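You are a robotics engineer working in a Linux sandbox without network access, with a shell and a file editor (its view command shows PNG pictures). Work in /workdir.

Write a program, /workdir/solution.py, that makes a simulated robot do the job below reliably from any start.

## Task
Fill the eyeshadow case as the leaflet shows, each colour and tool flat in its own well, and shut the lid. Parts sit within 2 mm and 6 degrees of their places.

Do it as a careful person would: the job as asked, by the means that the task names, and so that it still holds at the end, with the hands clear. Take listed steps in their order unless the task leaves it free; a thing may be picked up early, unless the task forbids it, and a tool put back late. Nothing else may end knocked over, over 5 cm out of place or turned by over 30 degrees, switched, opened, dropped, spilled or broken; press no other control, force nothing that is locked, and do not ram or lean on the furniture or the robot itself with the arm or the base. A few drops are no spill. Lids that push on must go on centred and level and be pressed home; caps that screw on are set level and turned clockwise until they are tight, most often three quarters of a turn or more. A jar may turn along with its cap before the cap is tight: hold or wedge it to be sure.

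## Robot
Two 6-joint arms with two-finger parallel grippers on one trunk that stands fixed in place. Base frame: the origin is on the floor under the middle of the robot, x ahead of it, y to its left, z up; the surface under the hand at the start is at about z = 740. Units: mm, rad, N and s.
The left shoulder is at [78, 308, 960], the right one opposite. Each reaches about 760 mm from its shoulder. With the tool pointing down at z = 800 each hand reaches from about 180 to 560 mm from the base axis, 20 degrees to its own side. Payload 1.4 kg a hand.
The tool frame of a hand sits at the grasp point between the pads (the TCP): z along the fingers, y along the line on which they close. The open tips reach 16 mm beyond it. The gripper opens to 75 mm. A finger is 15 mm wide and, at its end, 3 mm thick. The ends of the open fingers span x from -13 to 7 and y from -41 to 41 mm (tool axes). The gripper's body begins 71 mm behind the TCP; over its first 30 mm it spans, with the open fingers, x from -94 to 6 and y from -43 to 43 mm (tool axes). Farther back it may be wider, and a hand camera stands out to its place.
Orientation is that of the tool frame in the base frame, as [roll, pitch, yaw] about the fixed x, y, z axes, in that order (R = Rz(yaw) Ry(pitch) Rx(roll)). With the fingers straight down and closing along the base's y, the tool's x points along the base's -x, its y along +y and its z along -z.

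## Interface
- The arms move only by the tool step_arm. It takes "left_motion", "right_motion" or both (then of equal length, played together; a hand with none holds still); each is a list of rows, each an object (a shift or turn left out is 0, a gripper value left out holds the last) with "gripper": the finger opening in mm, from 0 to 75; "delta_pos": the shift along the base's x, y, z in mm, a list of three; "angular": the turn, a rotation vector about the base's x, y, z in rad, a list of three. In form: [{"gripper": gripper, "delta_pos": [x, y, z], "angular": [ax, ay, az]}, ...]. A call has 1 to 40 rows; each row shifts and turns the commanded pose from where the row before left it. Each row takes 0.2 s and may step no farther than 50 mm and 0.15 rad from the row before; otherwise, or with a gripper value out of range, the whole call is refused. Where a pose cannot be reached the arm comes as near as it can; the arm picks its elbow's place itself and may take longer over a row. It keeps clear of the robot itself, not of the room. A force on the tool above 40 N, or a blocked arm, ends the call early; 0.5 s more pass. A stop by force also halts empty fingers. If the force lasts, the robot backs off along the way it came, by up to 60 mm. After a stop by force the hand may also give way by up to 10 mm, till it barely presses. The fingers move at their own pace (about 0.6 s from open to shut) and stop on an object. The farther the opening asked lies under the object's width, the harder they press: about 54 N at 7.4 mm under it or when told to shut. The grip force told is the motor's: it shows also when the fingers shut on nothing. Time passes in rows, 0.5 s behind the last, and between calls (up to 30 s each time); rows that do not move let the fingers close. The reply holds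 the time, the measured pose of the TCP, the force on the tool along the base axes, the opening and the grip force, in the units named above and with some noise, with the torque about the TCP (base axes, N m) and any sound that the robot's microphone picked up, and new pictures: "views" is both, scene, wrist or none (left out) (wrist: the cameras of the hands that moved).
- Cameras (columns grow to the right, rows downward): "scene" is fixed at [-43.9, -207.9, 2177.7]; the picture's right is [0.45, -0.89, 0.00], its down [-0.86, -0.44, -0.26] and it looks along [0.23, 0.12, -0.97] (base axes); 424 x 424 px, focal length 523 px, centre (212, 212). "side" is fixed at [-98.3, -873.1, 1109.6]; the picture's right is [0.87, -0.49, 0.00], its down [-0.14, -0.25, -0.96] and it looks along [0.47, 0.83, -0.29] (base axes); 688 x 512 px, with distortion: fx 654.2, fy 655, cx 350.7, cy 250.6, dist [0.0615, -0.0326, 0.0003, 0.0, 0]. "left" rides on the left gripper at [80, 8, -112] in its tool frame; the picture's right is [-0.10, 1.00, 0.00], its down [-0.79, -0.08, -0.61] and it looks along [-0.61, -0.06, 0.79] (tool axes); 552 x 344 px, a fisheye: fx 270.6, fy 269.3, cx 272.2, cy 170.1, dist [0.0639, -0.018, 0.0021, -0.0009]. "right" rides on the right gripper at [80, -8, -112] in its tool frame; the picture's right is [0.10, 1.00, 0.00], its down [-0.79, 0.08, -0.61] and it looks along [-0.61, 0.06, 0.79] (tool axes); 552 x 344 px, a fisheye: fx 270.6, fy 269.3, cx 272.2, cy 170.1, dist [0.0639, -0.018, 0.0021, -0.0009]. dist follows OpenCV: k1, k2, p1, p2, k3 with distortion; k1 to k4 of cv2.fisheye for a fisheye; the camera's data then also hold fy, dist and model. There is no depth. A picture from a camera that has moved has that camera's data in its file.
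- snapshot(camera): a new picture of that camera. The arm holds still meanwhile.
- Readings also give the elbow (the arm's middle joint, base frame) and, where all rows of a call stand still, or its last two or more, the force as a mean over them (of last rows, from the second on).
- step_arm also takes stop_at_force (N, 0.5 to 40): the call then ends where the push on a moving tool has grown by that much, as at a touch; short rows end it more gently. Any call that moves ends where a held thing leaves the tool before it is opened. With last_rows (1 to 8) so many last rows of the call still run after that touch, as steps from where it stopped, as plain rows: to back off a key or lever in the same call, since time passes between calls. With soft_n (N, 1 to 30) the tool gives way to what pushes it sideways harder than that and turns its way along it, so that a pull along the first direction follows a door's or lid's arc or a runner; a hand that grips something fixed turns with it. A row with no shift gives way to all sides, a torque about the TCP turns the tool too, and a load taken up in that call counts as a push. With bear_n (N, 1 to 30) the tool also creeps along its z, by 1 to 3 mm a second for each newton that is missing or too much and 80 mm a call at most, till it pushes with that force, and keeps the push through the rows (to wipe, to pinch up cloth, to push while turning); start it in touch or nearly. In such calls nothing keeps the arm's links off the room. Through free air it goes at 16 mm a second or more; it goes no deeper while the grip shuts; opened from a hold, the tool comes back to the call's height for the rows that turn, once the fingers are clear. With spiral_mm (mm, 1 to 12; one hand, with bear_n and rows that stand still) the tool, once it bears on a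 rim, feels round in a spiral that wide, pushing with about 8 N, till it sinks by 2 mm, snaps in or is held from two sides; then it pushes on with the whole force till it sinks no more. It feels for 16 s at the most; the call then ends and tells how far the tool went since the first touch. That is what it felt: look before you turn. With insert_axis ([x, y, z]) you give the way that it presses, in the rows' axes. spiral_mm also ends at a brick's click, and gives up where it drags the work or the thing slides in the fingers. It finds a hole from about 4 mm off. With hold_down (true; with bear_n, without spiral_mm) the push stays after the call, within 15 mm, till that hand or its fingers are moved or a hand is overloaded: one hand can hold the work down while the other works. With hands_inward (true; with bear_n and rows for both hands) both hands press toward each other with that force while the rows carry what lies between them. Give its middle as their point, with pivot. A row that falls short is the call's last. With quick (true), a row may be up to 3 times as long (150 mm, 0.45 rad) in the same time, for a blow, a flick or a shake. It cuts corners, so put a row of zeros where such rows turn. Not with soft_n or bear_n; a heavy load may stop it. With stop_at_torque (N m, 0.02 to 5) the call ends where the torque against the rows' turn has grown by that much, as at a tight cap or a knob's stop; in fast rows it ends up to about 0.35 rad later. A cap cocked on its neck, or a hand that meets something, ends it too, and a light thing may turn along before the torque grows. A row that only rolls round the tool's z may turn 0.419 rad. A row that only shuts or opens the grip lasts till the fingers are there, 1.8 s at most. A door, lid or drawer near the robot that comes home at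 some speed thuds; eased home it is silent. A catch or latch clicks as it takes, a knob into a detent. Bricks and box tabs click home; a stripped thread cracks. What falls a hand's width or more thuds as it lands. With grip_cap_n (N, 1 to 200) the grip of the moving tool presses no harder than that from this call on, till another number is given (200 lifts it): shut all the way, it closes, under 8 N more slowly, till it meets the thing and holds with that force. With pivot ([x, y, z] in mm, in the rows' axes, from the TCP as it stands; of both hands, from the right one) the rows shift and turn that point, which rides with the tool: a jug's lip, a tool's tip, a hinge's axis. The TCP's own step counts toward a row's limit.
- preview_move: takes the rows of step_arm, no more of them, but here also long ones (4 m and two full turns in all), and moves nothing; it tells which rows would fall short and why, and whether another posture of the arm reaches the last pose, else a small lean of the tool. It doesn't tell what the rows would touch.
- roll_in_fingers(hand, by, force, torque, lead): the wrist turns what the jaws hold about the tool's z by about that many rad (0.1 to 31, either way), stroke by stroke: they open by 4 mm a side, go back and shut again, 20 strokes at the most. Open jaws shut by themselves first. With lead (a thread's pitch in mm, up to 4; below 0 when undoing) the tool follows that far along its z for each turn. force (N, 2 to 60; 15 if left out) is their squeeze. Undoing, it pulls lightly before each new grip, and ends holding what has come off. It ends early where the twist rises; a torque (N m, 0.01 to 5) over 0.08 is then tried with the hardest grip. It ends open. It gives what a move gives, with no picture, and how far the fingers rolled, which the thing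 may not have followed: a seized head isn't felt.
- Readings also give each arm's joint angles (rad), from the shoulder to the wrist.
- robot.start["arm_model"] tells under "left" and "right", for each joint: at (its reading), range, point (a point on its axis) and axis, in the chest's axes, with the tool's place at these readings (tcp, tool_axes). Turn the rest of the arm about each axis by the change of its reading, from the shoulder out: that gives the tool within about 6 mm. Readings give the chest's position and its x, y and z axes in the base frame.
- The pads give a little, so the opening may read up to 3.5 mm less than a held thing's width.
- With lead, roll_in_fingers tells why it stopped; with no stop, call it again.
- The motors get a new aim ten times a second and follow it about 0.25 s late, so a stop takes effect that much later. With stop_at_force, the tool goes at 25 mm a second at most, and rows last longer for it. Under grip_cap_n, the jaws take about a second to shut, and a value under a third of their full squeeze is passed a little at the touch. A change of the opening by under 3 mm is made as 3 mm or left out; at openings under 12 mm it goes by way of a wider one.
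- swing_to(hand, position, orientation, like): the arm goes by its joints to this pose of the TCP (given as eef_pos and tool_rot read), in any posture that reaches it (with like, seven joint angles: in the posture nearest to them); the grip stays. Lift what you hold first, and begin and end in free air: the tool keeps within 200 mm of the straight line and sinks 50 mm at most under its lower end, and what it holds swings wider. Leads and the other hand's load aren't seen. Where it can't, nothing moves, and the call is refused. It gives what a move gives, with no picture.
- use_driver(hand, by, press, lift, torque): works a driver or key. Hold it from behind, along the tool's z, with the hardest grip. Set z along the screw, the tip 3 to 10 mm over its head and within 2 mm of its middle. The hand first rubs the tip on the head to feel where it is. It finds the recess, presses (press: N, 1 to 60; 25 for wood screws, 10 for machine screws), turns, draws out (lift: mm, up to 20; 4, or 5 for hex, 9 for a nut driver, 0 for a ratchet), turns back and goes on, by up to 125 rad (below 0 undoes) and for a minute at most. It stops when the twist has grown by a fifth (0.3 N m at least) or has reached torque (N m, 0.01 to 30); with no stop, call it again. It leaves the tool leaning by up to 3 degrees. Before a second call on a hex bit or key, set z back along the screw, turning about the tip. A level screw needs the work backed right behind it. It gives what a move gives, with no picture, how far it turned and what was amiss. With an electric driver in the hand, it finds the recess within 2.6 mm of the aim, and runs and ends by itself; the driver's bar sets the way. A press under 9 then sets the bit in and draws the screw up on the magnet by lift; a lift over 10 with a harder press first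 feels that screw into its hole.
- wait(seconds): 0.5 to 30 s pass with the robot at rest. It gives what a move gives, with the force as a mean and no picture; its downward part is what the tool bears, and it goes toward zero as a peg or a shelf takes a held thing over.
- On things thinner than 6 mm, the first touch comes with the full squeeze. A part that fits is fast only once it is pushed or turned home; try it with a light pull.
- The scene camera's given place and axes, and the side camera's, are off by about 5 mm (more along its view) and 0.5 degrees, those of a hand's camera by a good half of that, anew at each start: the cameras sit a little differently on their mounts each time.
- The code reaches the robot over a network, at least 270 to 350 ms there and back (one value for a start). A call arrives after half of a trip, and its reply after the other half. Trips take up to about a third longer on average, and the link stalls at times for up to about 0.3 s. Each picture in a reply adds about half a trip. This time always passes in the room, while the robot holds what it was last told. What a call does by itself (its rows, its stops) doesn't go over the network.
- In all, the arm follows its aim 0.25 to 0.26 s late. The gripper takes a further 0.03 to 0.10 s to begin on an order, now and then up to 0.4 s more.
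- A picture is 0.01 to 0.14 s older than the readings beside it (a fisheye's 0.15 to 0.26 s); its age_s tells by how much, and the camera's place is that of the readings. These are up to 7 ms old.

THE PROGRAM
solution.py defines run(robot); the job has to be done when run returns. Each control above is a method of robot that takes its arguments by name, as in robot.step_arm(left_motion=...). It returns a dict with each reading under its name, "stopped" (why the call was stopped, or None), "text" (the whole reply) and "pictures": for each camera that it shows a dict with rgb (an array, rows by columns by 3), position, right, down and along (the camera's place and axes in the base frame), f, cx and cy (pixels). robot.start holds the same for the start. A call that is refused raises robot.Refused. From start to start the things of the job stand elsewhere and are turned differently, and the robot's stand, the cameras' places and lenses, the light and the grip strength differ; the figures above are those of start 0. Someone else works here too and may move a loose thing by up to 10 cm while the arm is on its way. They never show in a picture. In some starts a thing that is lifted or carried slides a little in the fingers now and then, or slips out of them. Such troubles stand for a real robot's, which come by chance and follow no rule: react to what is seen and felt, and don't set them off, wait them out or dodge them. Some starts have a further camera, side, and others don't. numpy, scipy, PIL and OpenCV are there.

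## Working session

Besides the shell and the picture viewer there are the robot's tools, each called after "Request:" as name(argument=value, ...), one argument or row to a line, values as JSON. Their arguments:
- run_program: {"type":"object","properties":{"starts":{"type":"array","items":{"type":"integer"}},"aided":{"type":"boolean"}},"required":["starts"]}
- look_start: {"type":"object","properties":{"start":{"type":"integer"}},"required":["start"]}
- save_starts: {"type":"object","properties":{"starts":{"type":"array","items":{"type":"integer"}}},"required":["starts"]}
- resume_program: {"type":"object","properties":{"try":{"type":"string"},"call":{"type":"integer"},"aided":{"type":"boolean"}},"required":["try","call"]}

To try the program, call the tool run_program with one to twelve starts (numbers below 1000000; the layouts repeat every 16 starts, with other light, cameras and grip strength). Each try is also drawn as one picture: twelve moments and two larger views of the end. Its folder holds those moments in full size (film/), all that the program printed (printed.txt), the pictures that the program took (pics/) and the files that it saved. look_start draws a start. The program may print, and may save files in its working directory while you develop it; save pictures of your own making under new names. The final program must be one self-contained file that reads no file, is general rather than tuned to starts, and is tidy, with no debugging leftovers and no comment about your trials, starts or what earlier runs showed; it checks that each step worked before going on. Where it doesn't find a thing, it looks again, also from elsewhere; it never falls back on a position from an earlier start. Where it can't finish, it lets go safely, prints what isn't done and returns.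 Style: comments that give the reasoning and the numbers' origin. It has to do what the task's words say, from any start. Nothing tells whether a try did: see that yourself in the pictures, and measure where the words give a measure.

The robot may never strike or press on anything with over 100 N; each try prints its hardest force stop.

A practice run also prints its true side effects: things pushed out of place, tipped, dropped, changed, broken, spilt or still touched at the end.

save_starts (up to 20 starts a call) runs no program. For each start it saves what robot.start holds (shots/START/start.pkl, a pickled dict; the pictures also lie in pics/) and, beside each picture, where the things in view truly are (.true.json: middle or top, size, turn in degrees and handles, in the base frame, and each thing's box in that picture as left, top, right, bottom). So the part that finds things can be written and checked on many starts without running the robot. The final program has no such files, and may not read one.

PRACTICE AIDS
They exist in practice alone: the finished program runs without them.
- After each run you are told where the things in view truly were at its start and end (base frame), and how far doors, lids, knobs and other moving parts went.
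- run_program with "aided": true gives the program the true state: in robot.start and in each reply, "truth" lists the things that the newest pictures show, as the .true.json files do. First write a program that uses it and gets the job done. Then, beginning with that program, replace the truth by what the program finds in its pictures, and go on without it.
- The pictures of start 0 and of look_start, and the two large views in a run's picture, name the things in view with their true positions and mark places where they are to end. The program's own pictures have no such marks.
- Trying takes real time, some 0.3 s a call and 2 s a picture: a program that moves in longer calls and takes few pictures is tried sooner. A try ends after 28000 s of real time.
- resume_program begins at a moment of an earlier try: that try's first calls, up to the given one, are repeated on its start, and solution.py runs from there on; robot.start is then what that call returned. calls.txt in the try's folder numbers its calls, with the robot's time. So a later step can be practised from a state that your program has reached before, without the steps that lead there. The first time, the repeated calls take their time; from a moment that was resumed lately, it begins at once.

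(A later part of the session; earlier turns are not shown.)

Request:
run_program(
  starts=[64,65,66],
  aided=true,
)

```text
start 64: the program ran to its end; ended at 95 s after 224 calls; force stops 0; side effects: none; picture: runs/018_start64/film.png
truly, at the start (base frame, mm): white eyeshadow pan middle [409.0, 74.0, 756.0], turned -85.0 degrees; yellow eyeshadow pan middle [584.0, 82.0, 756.0], turned 83.0 degrees; orange eyeshadow pan middle [306.0, 136.0, 756.0], turned -116.0 degrees; red eyeshadow pan middle [473.0, 132.0, 756.0], turned -11.0 degrees; pink eyeshadow pan middle [459.0, 210.0, 756.0], turned -121.0 degrees; purple eyeshadow pan middle [583.0, 199.0, 756.0], turned 98.0 degrees; green eyeshadow pan middle [473.0, 74.0, 756.0], turned 26.0 degrees; teal eyeshadow pan middle [361.0, 93.0, 756.0], turned 172.0 degrees; blue eyeshadow pan middle [288.0, 212.0, 756.0], turned 119.0 degrees; grey eyeshadow pan middle [548.0, 154.0, 756.0], turned 86.0 degrees; brown eyeshadow pan middle [271.0, 28.0, 751.0], turned 13.0 degrees; black eyeshadow pan middle [409.0, 170.0, 756.0], turned -106.0 degrees; deep pearl pan middle [290.0, -457.0, 754.0], turned 44.0 degrees; deep champagne pan middle [358.0, -453.0, 755.0], turned 158.0 degrees; deep rose pan middle [351.0, -350.0, 756.0], turned 84.0 degrees; deep bronze pan middle [447.0, -443.0, 756.0], turned -169.0 degrees
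truly, at the end (base frame, mm): white eyeshadow pan middle [409.0, 74.0, 756.0], turned -85.0 degrees; yellow eyeshadow pan middle [584.0, 82.0, 756.0], turned 83.0 degrees; orange eyeshadow pan middle [306.0, 136.0, 756.0], turned -116.0 degrees; red eyeshadow pan middle [473.0, 132.0, 756.0], turned -11.0 degrees; pink eyeshadow pan middle [459.0, 210.0, 756.0], turned -121.0 degrees; purple eyeshadow pan middle [583.0, 199.0, 756.0], turned 98.0 degrees; green eyeshadow pan middle [473.0, 74.0, 756.0], turned 26.0 degrees; teal eyeshadow pan middle [361.0, 93.0, 756.0], turned 172.0 degrees; blue eyeshadow pan middle [288.0, 212.0, 756.0], turned 119.0 degrees; grey eyeshadow pan middle [548.0, 154.0, 756.0], turned 86.0 degrees; brown eyeshadow pan middle [271.0, 28.0, 751.0], turned 13.0 degrees; black eyeshadow pan middle [409.0, 170.0, 756.0], turned -106.0 degrees; deep pearl pan middle [290.0, -457.0, 754.0], turned 44.0 degrees; deep champagne pan middle [358.0, -453.0, 755.0], turned 158.0 degrees; deep rose pan middle [351.0, -350.0, 756.0], turned 84.0 degrees; deep bronze pan middle [447.0, -443.0, 756.0], turned -169.0 degrees

start 65: the program ran to its end; ended at 84 s after 224 calls; force stops 0; side effects: none; picture: runs/018_start65/film.png
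truly, at the start (base frame, mm): white eyeshadow pan middle [409.0, 74.0, 756.0], turned -85.0 degrees; yellow eyeshadow pan middle [537.0, 190.0, 756.0], turned 63.0 degrees; orange eyeshadow pan middle [412.0, 239.0, 751.0], turned -77.0 degrees; red eyeshadow pan middle [473.0, 132.0, 756.0], turned -11.0 degrees; pink eyeshadow pan middle [585.0, 236.0, 752.0], turned -179.0 degrees; purple eyeshadow pan middle [700.0, 130.0, 745.0], turned 60.0 degrees; green eyeshadow pan middle [473.0, 74.0, 756.0], turned 26.0 degrees; teal eyeshadow pan middle [293.0, 79.0, 756.0], turned 80.0 degrees; blue eyeshadow pan middle [338.0, 240.0, 751.0], turned 105.0 degrees; grey eyeshadow pan middle [589.0, 52.0, 756.0], turned -122.0 degrees; brown eyeshadow pan middle [363.0, 194.0, 756.0], turned -105.0 degrees; black eyeshadow pan middle [290.0, 128.0, 756.0], turned 22.0 degrees; deep pearl pan middle [424.0, -288.0, 756.0], turned -67.0 degrees; deep champagne pan middle [415.0, -457.0, 752.0], turned -177.0 degrees; deep rose pan middle [421.0, -364.0, 756.0], turned -177.0 degrees; deep bronze pan middle [269.0, -287.0, 754.0], turned 91.0 degrees
truly, at the end (base frame, mm): white eyeshadow pan middle [409.0, 74.0, 756.0], turned -85.0 degrees; yellow eyeshadow pan middle [537.0, 190.0, 756.0], turned 63.0 degrees; orange eyeshadow pan middle [412.0, 239.0, 751.0], turned -77.0 degrees; red eyeshadow pan middle [473.0, 132.0, 756.0], turned -11.0 degrees; pink eyeshadow pan middle [585.0, 236.0, 752.0], turned -179.0 degrees; purple eyeshadow pan middle [700.0, 130.0, 745.0], turned 60.0 degrees; green eyeshadow pan middle [473.0, 74.0, 756.0], turned 26.0 degrees; teal eyeshadow pan middle [293.0, 79.0, 756.0], turned 80.0 degrees; blue eyeshadow pan middle [338.0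, 240.0, 751.0], turned 105.0 degrees; grey eyeshadow pan middle [589.0, 52.0, 756.0], turned -122.0 degrees; brown eyeshadow pan middle [363.0, 194.0, 756.0], turned -105.0 degrees; black eyeshadow pan middle [290.0, 128.0, 756.0], turned 22.0 degrees; deep pearl pan middle [424.0, -288.0, 756.0], turned -67.0 degrees; deep champagne pan middle [415.0, -457.0, 752.0], turned -177.0 degrees; deep rose pan middle [421.0, -364.0, 756.0], turned -177.0 degrees; deep bronze pan middle [269.0, -287.0, 754.0], turned 91.0 degrees

start 66: the program ran to its end; ended at 84 s after 224 calls; force stops 0; side effects: none; picture: runs/018_start66/film.png
truly, at the start (base frame, mm): white eyeshadow pan middle [603.0, 341.0, 750.0], turned 63.0 degrees; yellow eyeshadow pan middle [759.0, 239.0, 745.0], turned 172.0 degrees; orange eyeshadow pan middle [505.0, 337.0, 752.0], turned -97.0 degrees; red eyeshadow pan middle [348.0, 259.0, 756.0], turned -107.0 degrees; pink eyeshadow pan middle [520.0, 173.0, 756.0], turned 110.0 degrees; purple eyeshadow pan middle [641.0, 157.0, 756.0], turned -179.0 degrees; green eyeshadow pan middle [324.0, 166.0, 752.0], turned 165.0 degrees; teal eyeshadow pan middle [513.0, 239.0, 756.0], turned 62.0 degrees; blue eyeshadow pan middle [439.0, 329.0, 756.0], turned -113.0 degrees; grey eyeshadow pan middle [628.0, 209.0, 756.0], turned 43.0 degrees; brown eyeshadow pan middle [406.0, 270.0, 756.0], turned -134.0 degrees; black eyeshadow pan middle [459.0, 232.0, 756.0], turned -122.0 degrees; deep pearl pan middle [482.0, -278.0, 756.0], turned 173.0 degrees; deep champagne pan middle [490.0, -331.0, 756.0], turned -11.0 degrees; deep rose pan middle [407.0, -279.0, 756.0], turned 72.0 degrees; deep bronze pan middle [321.0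, -23.0, 753.0], turned -180.0 degrees
truly, at the end (base frame, mm): white eyeshadow pan middle [603.0, 341.0, 750.0], turned 63.0 degrees; yellow eyeshadow pan middle [759.0, 239.0, 745.0], turned 172.0 degrees; orange eyeshadow pan middle [505.0, 337.0, 752.0], turned -97.0 degrees; red eyeshadow pan middle [348.0, 259.0, 756.0], turned -107.0 degrees; pink eyeshadow pan middle [520.0, 173.0, 756.0], turned 110.0 degrees; purple eyeshadow pan middle [641.0, 157.0, 756.0], turned -179.0 degrees; green eyeshadow pan middle [324.0, 166.0, 752.0], turned 165.0 degrees; teal eyeshadow pan middle [513.0, 239.0, 756.0], turned 62.0 degrees; blue eyeshadow pan middle [439.0, 329.0, 756.0], turned -113.0 degrees; grey eyeshadow pan middle [628.0, 209.0, 756.0], turned 43.0 degrees; brown eyeshadow pan middle [406.0, 270.0, 756.0], turned -134.0 degrees; black eyeshadow pan middle [459.0, 232.0, 756.0], turned -122.0 degrees; deep pearl pan middle [482.0, -278.0, 756.0], turned 173.0 degrees; deep champagne pan middle [490.0, -331.0, 756.0], turned -11.0 degrees; deep rose pan middle [407.0, -279.0, 756.0], turned 72.0 degrees; deep bronze pan middle [321.0, -23.0, 753.0], turned -180.0 degrees
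```

```bash
cd /workdir; ls; ls dev; wc -l dev/p*.py; cat dev/p1_core.py
```

```text
dev
dev_010
dev_013
dev_016
pics
runs
shots
solution.py
start0
tr.py
v
a.pkl
a2.pkl
an.py
an2.py
ba.pkl
build.py
cal.pkl
cam.py
caseba.py
devtail.py
e_body.py
e_drift.py
e_full.py
e_hard.py
e_lid.py
e_mix.py
e_run.py
e_spiral.py
e_step.py
e_touch.py
ed.py
ex3.py
ex4.py
exh.py
exhead.py
fba.py
fing.py
kfit.py
kin.py
lib.py
mine.py
mine2.py
mine3.py
mine4.py
mkviews.py
mont.py
p1_core.py
p2_model.py
p3_arm.py
p4_pans.py
p5_room.py
p6_move.py
p7_plan.py
p8_find.py
p9_job.py
prof.py
rows.pkl
sv.py
t_cal.py
t_cal2.py
t_casemove.py
t_col.py
t_joint.py
t_k.py
t_lid.py
t_pan.py
t_plan.py
t_ring.py
t_ring2.py
t_rows.py
t_search.py
t_sit.py
t_tmp.py
t_tmp2.py
t_tool.py
t_trim.py
t_v.py
t_wells.py
views.pkl
   237 dev/p1_core.py
   208 dev/p2_model.py
   240 dev/p3_arm.py
   329 dev/p4_pans.py
    66 dev/p5_room.py
   194 dev/p6_move.py
   270 dev/p7_plan.py
   254 dev/p8_find.py
   391 dev/p9_job.py
    21 dev/prof.py
  2210 total
"""Fill the eyeshadow case as its leaflet shows and shut the lid."""
import copy

import cv2
import numpy as np
from scipy import ndimage as ndi
from scipy.spatial.transform import Rotation

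cv2.setNumThreads(1)
UP = np.array([0.0, 0.0, 1.0])
HANDS = ("left", "right")
rad = np.radians


# ---------------------------------------------------------------- small geometry

def unit(v):
    v = np.asarray(v, float)
    return v / np.maximum(np.linalg.norm(v, axis=-1, keepdims=True), 1e-12)


def turn(w):
    """Rotation matrix of a rotation vector."""
    return cv2.Rodrigues(np.asarray(w, float))[0]


def turn_of(R):
    """Rotation vector of a rotation matrix."""
    return Rotation.from_matrix(R).as_rotvec()


def wrap(a, period=2 * np.pi):
    return (a + period / 2) % period - period / 2


def heading(a):
    return np.array([np.cos(a), np.sin(a), 0.0])


def tool_axes(yaw, pitch=0.0):
    """Fingers down, camera toward -heading(yaw); pitch swings the tips ahead along the heading."""
    return turn([0, 0, yaw]) @ turn([0, -pitch, 0]) @ np.diag([-1.0, 1.0, -1.0])


def solve(residual, x, spread, noise, soft, rounds=2):
    """Least squares with a zero-mean prior of the given spread; misfits beyond `soft` count less (Cauchy)."""
    x, prior = np.array(x, float), 1 / np.square(spread)
    for _ in range(rounds):
        r = residual(x)
        J = np.stack([(residual(x + 1e-3 * e) - r) / 1e-3 for e in np.eye(len(x))], 1)
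        step = np.zeros(len(x))
        for scale in (4 * soft, 2 * soft, soft, soft, soft):
            w = 1 / (1 + ((r + J @ step) / scale) ** 2) / np.square(noise)
            step = -np.linalg.solve(J.T @ (J * w[:, None]) + np.diag(prior), J.T @ (w * r) + prior * x)
        x += step
    return x


# ---------------------------------------------------------------- pictures

class View:
    """A picture with its lens model and the place (p) and axes (R) of its camera."""

    def __init__(self, picture):
        self.rgb = np.asarray(picture["rgb"], np.float32)
        self.grey = self.rgb.mean(2)
        self.p = np.array(picture["position"], float)
        u, _, vt = np.linalg.svd(np.array([picture[k] for k in ("right", "down", "along")], float).T)
        self.R = u @ vt
        self.f = np.array([picture["f"], picture.get("fy", picture["f"])], float)
        self.c = np.array([picture["cx"], picture["cy"]], float)
        self.fisheye = picture.get("model") == "fisheye"
        self.k = np.array(picture.get("dist", np.zeros(5)), float)
        self.hidden = np.zeros(self.grey.shape, np.uint8)

    def stretch(self, s):
        """Radial distortion factor for a squared angle (fisheye) or a squared tangent."""
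        k = self.k
        if self.fisheye:
            return 1 + s * (k[0] + s * (k[1] + s * (k[2] + s * k[3])))
        return 1 + np.minimum(s, 1) * (k[0] + np.minimum(s, 1) * k[1])

    def pixel(self, X, p=None, R=None):
        d = (np.asarray(X, float) - (self.p if p is None else p)) @ (self.R if R is None else R)
        r = np.hypot(d[..., 0], d[..., 1]) + 1e-9
        t = np.arctan2(r, d[..., 2])
        t = np.minimum(t, 1.7) if self.fisheye else np.tan(np.minimum(t, 1.4))
        return d[..., :2] * (t * self.stretch(t * t) / r)[..., None] * self.f + self.c

    def ray(self, uv):
        a = (np.asarray(uv, float) - self.c) / self.f
        bent = t = np.linalg.norm(a, axis=-1) + 1e-9
        for _ in range(8):
            t = bent / self.stretch(t * t)
        t = t if self.fisheye else np.arctan(t)
        return np.concatenate([a * (np.sin(t) / bent)[..., None], np.cos(t)[..., None]], -1) @ self.R.T

    def on_level(self, uv, z):
        d = self.ray(uv)
        return self.p + d * ((z - self.p[2]) / np.minimum(d[..., 2], -1e-3))[..., None]

    def sample(self, image, uv):
        uv = np.asarray(uv, np.float32)
        flat = uv.reshape(-1, 2)
        rows = -(-len(flat) // 1024)
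        grid = np.resize(flat, (max(rows, 1) * 1024, 2)).reshape(-1, 1024, 2)
        out = cv2.remap(image, grid, None, cv2.INTER_CUBIC, borderMode=cv2.BORDER_REPLICATE)
        return out.reshape(-1, *image.shape[2:])[:len(flat)].reshape(uv.shape[:-1] + image.shape[2:])

    def shows(self, uv, margin=4):
        h, w = self.grey.shape
        u, v = np.round(uv[..., 0]).astype(int), np.round(uv[..., 1]).astype(int)
        inside = (u >= margin) & (u < w - margin) & (v >= margin) & (v < h - margin)
        return inside & (self.hidden[np.clip(v, 0, h - 1), np.clip(u, 0, w - 1)] == 0)


# ---------------------------------------------------------------- kinematics

class Chain:
    """One arm: a swivel, three parallel pitch joints, a sideways wrist joint and a roll."""
    USED = [0, 1, 3, 4, 5, 6]  # the third of the seven reported joints does not exist on this arm

    def __init__(self, model, chest, axes):
        self.at = np.array(model["at"], float)[self.USED]
        self.range = np.array(model["range"], float)[self.USED]
        self.point = np.array(model["point"], float)[self.USED] @ axes + chest
        self.axis = unit(np.array(model["axis"], float)[self.USED] @ axes)
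        self.tcp = np.array(model["tcp"], float) @ axes + chest
        u, _, vt = np.linalg.svd((np.array(model["tool_axes"], float) @ axes).T)
        self.R = u @ vt
        self.base = self.point[0]
        # The last two axes meet in a point that rides with the tool.
        s = np.linalg.lstsq(np.c_[self.axis[4], -self.axis[5]], self.point[5] - self.point[4], rcond=None)[0]
        wrist = self.point[4] + s[0] * self.axis[4]
        self.wrist = (wrist - self.tcp) @ self.R
        self.hand = np.linalg.norm(wrist - self.point[3])
        self.upper, self.fore = np.linalg.norm(np.diff(self.point[1:4], axis=0), axis=1)
        self.shoulder = np.array([np.linalg.norm((self.point[1] - self.base)[:2]), self.point[1, 2]])
        side = np.cross(UP, unit((wrist - self.base) * [1, 1, 0]))
        self.sense = np.sign([self.axis[0] @ UP, *(self.axis[1:4] @ side),
                              self.axis[4] @ np.cross(side, self.R[:, 2]), self.axis[5] @ self.R[:, 2]])
        self.zero = self.angles(self.tcp, self.R)[0]

    def forward(self, q):
        R, t = np.eye(3), np.zeros(3)
        for point, axis, angle in zip(self.point, self.axis, q - self.at):
            Q = turn(axis * angle)
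            R, t = R @ Q, t + R @ (point - Q @ point)
        return R @ self.tcp + t, R @ self.R

    def angles(self, p, R):
        """Link angles for a pose, and by how many mm the stretched arm would outreach it."""
        wrist = p + R @ self.wrist - self.base * [1, 1, 0]
        swivel = np.arctan2(wrist[1], wrist[0])
        x, _, z = (turn([0, 0, -swivel]) @ R).T
        hand = np.arctan2(-z[0], -z[2])
        along = np.array([-np.sin(hand), 0, -np.cos(hand)])
        across = np.array([along[2], 0, -along[0]])
        sideways = np.arctan2(-z[1], z @ along)
        roll = np.arctan2(x @ np.cross(z, across), x @ across)
        r, h = np.array([np.hypot(*wrist[:2]), wrist[2]]) - self.hand * along[::2] - self.shoulder
        d = np.hypot(r, h)
        a, b = self.upper, self.fore
        elbow = np.arccos(np.clip((d * d - a * a - b * b) / (2 * a * b), -1, 1))
        upper = np.arctan2(r, h) - np.arctan2(b * np.sin(elbow), a + b * np.cos(elbow))
        return np.array([swivel, upper, elbow, hand - upper - elbow, sideways, roll]), a + b - d

    def inverse(self, p, R):
        angles, spare = self.angles(p, R)
        return self.at + (angles - self.zero) * self.sense, spare


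# ---------------------------------------------------------------- edges

def trace(start, end, outward, count):
    """Points along a straight edge, as rows of place, direction and the way to its bright side."""
    start, end = np.array(start, float), np.array(end, float)
    share = (np.arange(count)[:, None] + 0.5) / count
    return np.stack(np.broadcast_arrays(start + share * (end - start), unit(end - start), outward), 1)


def placed(edge, p, R):
    edge = edge @ R.T
    edge[:, 0] += p
    return edge


def across(view, edge):
    """Pixels of edge points and the picture's directions across the edge, toward its bright side."""
    uv = view.pixel(edge[:, 0])
    n = unit(view.pixel(edge[:, 0] + 0.1 * edge[:, 1]) - uv)[:, ::-1] * [1, -1]
    return uv, n * np.sign(((view.pixel(edge[:, 0] + 0.1 * edge[:, 2]) - uv) * n).sum(1, keepdims=True))


def profiles(view, image, uv, n, reach):
    """The image along each direction in quarter pixels, averaged over three pixels' width."""
    s = np.arange(-reach - 1, reach + 1.01, 0.25)
    t = n[:, ::-1] * [1, -1]
    at = uv[:, None] + n[:, None] * s[:, None]
    return s, sum(view.sample(image, at + k * t[:, None]) for k in (-1, 0, 1)) / 3


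def peaks(s, score):
    """Where each row of scores is highest, between samples, and that height (0 if it is at an end)."""
    k = score[:, 4:-4].argmax(1) + 4
    a, b, c = (score[np.arange(len(k)), k + i] for i in (-1, 0, 1))
    return s[k] + 0.125 * (a - c) / np.minimum(a - 2 * b + c, -1e-6), b * (k > 4) * (k < len(s) - 5)


def find_steps(view, edge, reach):
    """The dark-to-bright steps within `reach` pixels of an edge: model points, pixels found, normals."""
    uv, n = across(view, edge)
    seen = view.shows(uv - n * min(reach, 4)) & view.shows(uv + n * min(reach, 4))
    edge, uv, n = edge[seen], uv[seen], n[seen]
    s, grey = profiles(view, view.grey, uv, n, reach)
    offset, slope = peaks(s, 4 * ndi.gaussian_filter1d(grey, 2.0, axis=1, order=1))
    good = slope > 0.06 * grey.mean(1)
    return edge[good, 0], (uv + n * offset[:, None])[good], n[good]


def match(view, outlines, xs, ys, yaws, gap):
    """The shift and turn of some (image, edge) pairs that best puts dark inside the edges and light outside."""
    shifts = np.array([(x, y, 0) for x in xs for y in ys], np.float32)
    best = (-np.inf,)
    for yaw in yaws:
        score = 0
        for image, edge in outlines:
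            uv = [view.pixel((edge[:, 0] + d * edge[:, 2]) @ turn([0, 0, yaw]).T + shifts[:, None]) for d in (-gap, gap)]
            inner, outer = (view.sample(image, at) for at in uv)
            contrast = np.clip((outer - inner) / (np.abs(outer) + 5), -0.4, 0.4) / 0.4
            score = score + (contrast * view.shows(uv[0]) * view.shows(uv[1])).mean(1) / len(outlines)
        best = max(best, (score.max(), yaw, int(score.argmax())))
    return shifts[best[2]].astype(float), best[1], best[0]


def around(middle, span, step):
    return middle + step * np.arange(-(span // step), span // step + 1)
```

```bash
cd /workdir; cat dev/p3_arm.py dev/p5_room.py
```

```text
# ---------------------------------------------------------------- an arm and its camera

class Arm:
    """An arm's readings and what has been learnt of where it truly is.

    The unknowns, with their likely size: the case's place and yaw as this arm sees it, the zero errors of five
    joints (the swivel's is part of the case's place), the sag of three, and the camera's shift and turn on its
    mount. Angles are in 0.01 rad, so that all are of one order.
    """
    SPREAD = np.array([15, 15, 4, 5] + [2, 2, 4, 4, 4] + [1, 1, 1] + [2.5] * 3 + [0.4] * 3)
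    PLAY = np.array([2.5, 0, 0, 0, 1.5, 1.5]) * 1e-3
    FRICTION = np.array([7, 16, 15, 13, 9, 9]) * 1e-3  # rad by which each joint trails its aim
    STIFFNESS = np.array([75, 75, 75, 10, 10, 10]) * 1e3  # N mm per rad between aim and joint
    # The readings give the camera's place only roughly rounded; this is their mean (place, turn in degrees).
    MOUNT = {"left": ([80.1, 7.9, -112.8], [-28.43, -31.38, 91.77]),
             "right": ([80.0, -7.9, -112.9], [-30.56, -27.72, 81.10])}

    def __init__(self, name, start):
        self.name, self.side = name, 1 if name == "left" else -1
        self.chain = Chain(start["arm_model"][name], np.array(start["chest position"]), np.array(start["chest axes"]))
        self.origin, self.yaw = np.zeros(3), 0.0
        self.errors = np.zeros(len(self.SPREAD))
        self.learnt = self.errors.copy()
        self.board, self.lens = np.full(3, 128.0), None  # the board's colour as last seen, and any one view
        self.lag = np.array([-self.FRICTION, self.FRICTION])
        self.motors = None
        self.read(start)
        self.command, self.opening = self.chain.forward(self.q), min(self.width, 75.0)
        self.adrift = True  # the robot's own idea of the command may differ by some millimetres
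        self.steps = 0  # rows since the two were last made to agree
        self.refused = []  # postures that the robot would not take

    def read(self, reply):
        R = Rotation.from_euler("xyz", reply[self.name + "_tool_rot"]).as_matrix()
        motors = self.chain.inverse(np.array(reply[self.name + "_eef_pos"], float), R)[0]
        # A link stays behind until its motor has crossed the play.
        self.q = motors if self.motors is None else np.clip(self.q, motors - self.PLAY, motors + self.PLAY)
        self.motors = motors
        self.width, self.squeeze = float(reply[self.name + "_grip_width"]), float(reply[self.name + "_grip_force"])

    def bend(self, q, errors):
        """True less read joint angles: the zero errors, and sag that grows with each link's lever."""
        links = np.cumsum(((q - self.chain.at) * self.chain.sense + self.chain.zero)[1:4])
        levers = np.cumsum((np.sin(links) * [0.5, 0.5, 0.5])[::-1])[::-1]
        return 0.01 * np.r_[0, errors[4:7] + errors[9:12] * levers, errors[7:9]]

    def pose(self, q=None, errors=None):
        """The tool's true place and axes."""
        q, errors = self.q if q is None else q, self.errors if errors is None else errors
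        p, R = self.chain.forward(q + self.bend(q, errors))
        back = turn([0, 0, -self.yaw - 0.01 * errors[3]])
        return back @ (p - self.origin - errors[:3]), back @ R

    def joints(self, p, R):
        """The readings at which the tool has this pose, and the reach to spare there."""
        forth = turn([0, 0, self.yaw + 0.01 * self.errors[3]])
        q, spare = self.chain.inverse(forth @ p + self.origin + self.errors[:3], forth @ R)
        return q - self.bend(q - self.bend(q, self.errors), self.errors), spare

    def mount(self, errors=None):
        errors = self.errors if errors is None else errors
        place, turned = self.MOUNT[self.name]
        return place + errors[12:15], turn(0.01 * errors[15:18]) @ turn(rad(turned))

    def camera(self, q, errors=None):
        (p, R), (place, axes) = self.pose(q, errors), self.mount(errors)
        return p + R @ place, R @ axes

    def view(self, picture):
        """A picture just taken, with its camera's true place and the gripper masked."""
        view = View(picture)
        view.q, view.width = self.q.copy(), self.width
        self.place(view)
        board = board_colour(view)
        view.board = self.board = self.board if board is None else board
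        return view

    def place(self, view, margin=3):
        view.p, view.R = self.camera(view.q)
        view.hidden[:] = 0
        shapes = [np.array([[7, y, z] for y in (-48, 0, 48) for z in (-100, -57)])]
        for side in (-1, 1):
            inner, outer, rear, knee, heel, pad = finger_corners(view.width, side)
            down = np.array([0, side * 7, -18])
            shapes += [[inner, outer, rear, knee, (rear + pad) / 2],
                       [knee, (rear + pad) / 2, pad, pad + [-20, 0, -22], heel, heel + down, heel + [0, 0, -50]]]
        for shape in shapes:
            uv = view.pixel(np.array(shape), *self.mount())
            cv2.fillConvexPoly(view.hidden, cv2.convexHull(np.round(uv).astype(np.int32)), 1)
        view.hidden = cv2.dilate(view.hidden, np.ones((2 * margin + 1,) * 2, np.uint8))

    def calibrate(self, case_views, finger_views, reaches):
        """Fit the unknowns to the case's outline and to the fingers' own; gives the share of the first that fits."""
        for reach in reaches:
            fingers, cases = [], []
            for view in finger_views:
                view.p, view.R = self.mount()
                view.hidden[:] = 0
                fingers.append((view, *find_steps(view, finger_outline(view.width), min(reach, 3))))
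            for view in case_views:
                self.place(view)
                cases.append((view, *find_steps(view, case_outline(view.p), reach)))

            def misfit(errors):
                # The joints' play blurs the case's evidence, the fingers' is sharp: it is weighted fourfold.
                mount = self.mount(errors)
                return np.concatenate(
                    [((v.pixel(X, *self.camera(v.q, errors)) - uv) * n).sum(1) for v, X, uv, n in cases]
                    + [4 * ((v.pixel(X, *mount) - uv) * n).sum(1) for v, X, uv, n in fingers])

            self.errors = solve(misfit, self.errors, self.SPREAD, 4.0, max(1.5, reach / 4), rounds=1)
        hits = (np.abs(misfit(self.errors)[:sum(len(c[1]) for c in cases)]) < 1.5).sum()
        return hits / max(1, sum(v.shows(v.pixel(case_outline(v.p)[:, 0]), 6).sum() for v in case_views))

    def trim(self, view, empty):
        """Fit the case's place, and the arm's last errors, to the edges of the case and of these wells in one picture.

        Gives the view relative to the case, or None if the case is not about there.
        """
        spread = np.array([3, 3, 1.5, 0.8, 0.15, 0.15, 0.45, 0.45, 0.25])

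        def state(x):
            return case.p + np.r_[x[:2], 0], case.R @ turn(0.01 * x[2] * UP), self.learnt + np.r_[0, 0, x[3], 0, x[4:], np.zeros(9)]

        def eye(x):
            at, axes, errors = state(x)
            p, R = self.camera(view.q, errors)
            return (p - at) @ axes, axes.T @ R

        def attempt(reaches):
            x = np.zeros(len(spread))
            for reach in reaches:
                near.p, near.R = eye(x)
                edge = np.concatenate([case_outline(near.p)] + [well_outline(near.p, name) for name in empty if reach < 4])
                X, uv, n = find_steps(near, edge, reach)
                x = solve(lambda x: ((near.pixel(X, *eye(x)) - uv) * n).sum(1), x, spread, 1.0, max(0.5, reach / 6), rounds=1)
            hits = (np.abs(((near.pixel(X, *eye(x)) - uv) * n).sum(1)) < 1).sum()
            return hits / max(near.shows(near.pixel(edge[:, 0]), 6).sum(), 30), x

        # A wide search may lock on to the bright things just inside the edge, a narrow one may miss the edge.
        near = copy.copy(view)
        support, x = max(map(attempt, ((5, 3, 2.5), (8, 5, 3, 2.5), (14, 7, 3, 2.5))), key=lambda found: found[0])
        near.p, near.R = eye(x)
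        LOG('trim', x, support) #DEV
        if support < 0.5:
            return None
        case.p, case.R, self.errors = state(x)
        view.p, view.R = self.camera(view.q)
        return near

    def base(self):
        return turn([0, 0, -self.yaw - 0.01 * self.errors[3]]) @ (self.chain.base - self.origin - self.errors[:3])

    def bearing(self, p):
        return np.arctan2(*(p - self.base())[1::-1])

    def effort(self, p, R):
        """How awkward a pose is: infinite out of reach, growing near the ends of the reach and of the joints."""
        q, spare = self.joints(p, R)
        room = np.minimum(q - self.chain.range[:, 0], self.chain.range[:, 1] - q).min()
        if spare < 2 or room < 0.06 or any(np.abs(q - bad).max() < 0.1 for bad in self.refused):
            return np.inf
        return (max(0, 1 - spare / 40) ** 2 * 5 + max(0, 1 - room / 0.4) ** 2 * 3 + 0.15 * q[5] ** 2
                + (np.arccos(np.clip(-R[2, 2], -1, 1)) / 0.6) ** 2)

    def nearest(self, p, R):
        """Joints for a pose, drawn in toward the base as far as the reach demands."""
        for _ in range(4):
            q, spare = self.joints(p, R)
            if spare >= 1.5:
                break
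            p = p - (2 - spare) * 1.1 * heading(self.bearing(p))
        return np.clip(q, self.chain.range[:, 0] + 0.03, self.chain.range[:, 1] - 0.03)

    def lead(self, change, share=1.0):
        """How far beyond a goal the aim must lie for friction to let each joint get there."""
        return share * np.where(change > 0, self.lag[1] + self.PLAY, self.lag[0] - self.PLAY) * np.tanh(np.abs(change) / 0.002)

    def levers(self, point):
        """How a point that rides with the tool moves with each joint, in mm per rad."""
        p, R = self.pose()
        moved = [self.pose(self.q + 1e-4 * e) for e in np.eye(6)]
        return np.array([at + axes @ ((point - p) @ R) - point for at, axes in moved]) / 1e-4

    def rows(self, aims, opening):
        """Pairs of a row of step_arm and the pose that it commands, along these aims and within a row's limits.

        The robot drops steps of a small fraction of a millimetre, so these are saved up for a later row.
        """
        low = self.chain.range[:, 0] + [0.02, 0.02, 0.06, 0.02, 0.02, 0.02]
        last, (at, axes), pairs = self.aim, self.command, []
        for goal in np.clip(aims, low, self.chain.range[:, 1] - 0.02):
            p, R = self.chain.forward(goal)
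            count = max(np.linalg.norm(p - at) / 47, np.linalg.norm(turn_of(R @ axes.T)) / 0.14)
            for last in np.linspace(last, goal, 2 if count <= 1 else int(1.5 * count) + 2)[1:]:
                p, R = self.chain.forward(last)
                shift, turned = (p - at).round(1), turn_of(R @ axes.T).round(3)
                shift, turned = shift * (np.abs(shift).max() > 0.45), turned * (np.abs(turned).max() > 0.0025)
                at, axes = at + shift, turn(turned) @ axes
                pairs.append(({"delta_pos": shift.tolist(), "angular": turned.tolist(), "gripper": opening}, (at, axes)))
        return pairs

    @property
    def aim(self):
        return self.chain.inverse(*self.command)[0]

    def paced(self, corners, speed):
        """Aims along a polygon in joint space, starting and ending gently; `speed` is the top one in mm a row."""
        fine = np.concatenate([np.linspace(a, b, 8, endpoint=False) for a, b in zip([self.aim, *corners], corners)] + [corners[-1:]])
        poses = [self.chain.forward(q) for q in fine]
        steps = [max(np.linalg.norm(b[0] - a[0]) / speed, np.linalg.norm(turn_of(b[1] @ a[1].T)) / min(0.13, speed / 150), 1e-6)
                 for a, b in zip(poses, poses[1:])]
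        way = np.r_[0, np.cumsum(steps)]
        count = int(np.ceil(way[-1] + min(3, 2 * np.sqrt(way[-1]))))
        pace = np.minimum(np.minimum(np.arange(count), np.arange(count)[::-1]) + 0.5, 3)
        marks = np.cumsum(pace) / pace.sum() * way[-1]
        return np.array([np.interp(marks, way, joint) for joint in fine.T]).T

    def find_fingers(self, view):
        """Slide the mount till the fingers' outline lies on that in the picture, then fit it."""
        edge, best = finger_outline(view.width), (-np.inf, None)
        for dx in np.arange(-9, 9.1, 1.5):
            for dy in np.arange(-8, 8.1):
                self.errors[12:14] = dx, dy
                view.p, view.R = self.mount()
                uv, n = across(view, edge)
                contrast = view.sample(view.grey, uv + 2 * n) - view.sample(view.grey, uv - 2 * n)
                best = max(best, (np.minimum(contrast, 40).sum(), (dx, dy)))
        self.errors[12:14] = best[1]
        self.calibrate([], [view], (3, 3))

    def find_case(self, view, span):
        """Shift and turn the case till its outline has dark inside and light outside."""
        self.place(view, 6)
        outline = [(cv2.GaussianBlur(view.grey, (0, 0), 2), case_outline(view.p)[::2])]
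        shift, yaw, _ = match(view, outline, around(0, span, 4), around(0, span, 4), around(0, span / 400, 0.02), 5)
        self.errors[:3] += turn([0, 0, self.yaw + 0.01 * self.errors[3]]) @ shift
        self.errors[3] += 100 * yaw


# ---------------------------------------------------------------- what the hands must keep off

TIP = 17.1  # where the fingers touch: 1 mm beyond their given length
HINGE, LID_LENGTH, LID_OPEN = np.array([83.0, 0, 4.0]), 160.0, rad(150)


def finger_points(width):
    """Points on the fingers, in the tool frame: the tips, the slanting rear edge, the front edge and the back."""
    one = [[x, y, TIP] for x in (6.2, 1, -4.3) for y in (0, 2.8)]
    one += [[-9, 0, 10], [-14, 0, 4], [-14, 4.5, 4], [-29, 0, -13], [-29, 7.5, -13], [-54, 2, -40], [-54, 19, -40]]
    one += [[6.2, 0, 11], [6.2, 0, 6], [6.2, 4.5, 6], [6.2, 0, -1], [6.3, 0, -13], [6.3, 7.5, -13], [6.4, 14, -30], [6.5, 21, -45]]
    return np.concatenate([(np.array(one) + [0, width / 2, 0]) * [1, side, 1] for side in (-1, 1)])


def body_points(width):
    """Points on the gripper's body, its motor and the camera on its stalk."""
    half = max(43, width / 2 + 28)
    points = [[x, y, z] for x in (8, -43, -94) for y in (-half, 0, half) for z in (-65, -100)]
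    points += [[-44 + x, y, z] for x, y in ((45, 0), (-45, 0), (0, 45), (0, -45)) for z in (-150, -210)]
    return np.array(points + [[80 + x, y, -112 + z] for x, z in ((-16, 10), (10, 18), (20, -8)) for y in (-22, 22)])


class Room:
    """The fixed things round the case, and the loose ones as last seen."""

    def __init__(self, leaflet, bases):
        self.leaflet, self.bases = leaflet, np.array(bases)
        self.loose, self.filled = [], []
        self.lid_open = True

    def fixed(self, X):
        """Distance of points from leaflet, tool rests, tray, lid and the robot itself."""
        x, y, z = np.moveaxis(X, -1, 0)
        u, v, w = np.moveaxis((X - self.leaflet[0] - UP * TABLE_Z) @ turn([0, 0, self.leaflet[1]]), -1, 0)
        # The arms stand on a plate that begins 63 mm under their swivels and juts 110 mm ahead of them.
        ahead = (X - self.bases[0]) @ np.cross(unit(self.bases[0] - self.bases[1]), UP)
        parts = [np.maximum.reduce([w * np.cos(LEAN) - u * np.sin(LEAN), np.abs(v) - LEAFLET[0] / 2, w - LEAFLET[1]]),
                 np.maximum.reduce([outside(X, *RESTS), 14 - np.abs(y - RESTS[:, 1].mean()), z - 1]),
                 np.maximum.reduce([y + 368, 85 - x, z - 25]),
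                 np.maximum(ahead - 110, z - self.bases[0, 2] + 63)]
        parts += [np.hypot(x - b[0], y - b[1]) - 72 for b in self.bases]
        if self.lid_open:
            X = case.local(X)
            above = (X - HINGE) @ [-np.sin(LID_OPEN), 0, -np.cos(LID_OPEN)]
            parts.append(np.maximum(outside(X, np.array([HINGE[0], -CASE[1]]), np.array([232, CASE[1]])), above - 3))
        return np.minimum.reduce(parts)

    def gap(self, X, but=None):
        """Distance of points from everything but the ground and the thing at the place `but`."""
        gap = self.fixed(X)
        middle = X.reshape(-1, 3).mean(0)
        span = np.linalg.norm(X - middle, axis=-1).max()
        for shape, p, R in [(f.shape, f.p, f.R) for f in self.loose] + [(SHAPE[name], *case.seat(name)) for name in self.filled]:
            if np.linalg.norm(p - middle) < span + 45 and (but is None or np.linalg.norm(p - but) > 14):
                gap = np.minimum(gap, shape.distance(X, p, R))
        return gap

    def crowding(self, p, R, width, but=None, low=False):
        """A cost for how near a hand comes to things; infinite where it would touch. `low`: the tips work on the ground."""
        fingers, body = (p + points @ R.T for points in (finger_points(width), body_points(width)))
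        X = np.concatenate([fingers, body])
        gap = np.minimum(self.gap(X, but), X[:, 2] - ground(X, 3) + np.r_[np.full(len(fingers), 99.0 * low), np.zeros(len(body))])
        tight = min(gap[:len(fingers)].min() + 2, gap[len(fingers):].min() - 2)
        return np.inf if tight < 0 else 6 * max(0, 1 - tight / 9) ** 2
```

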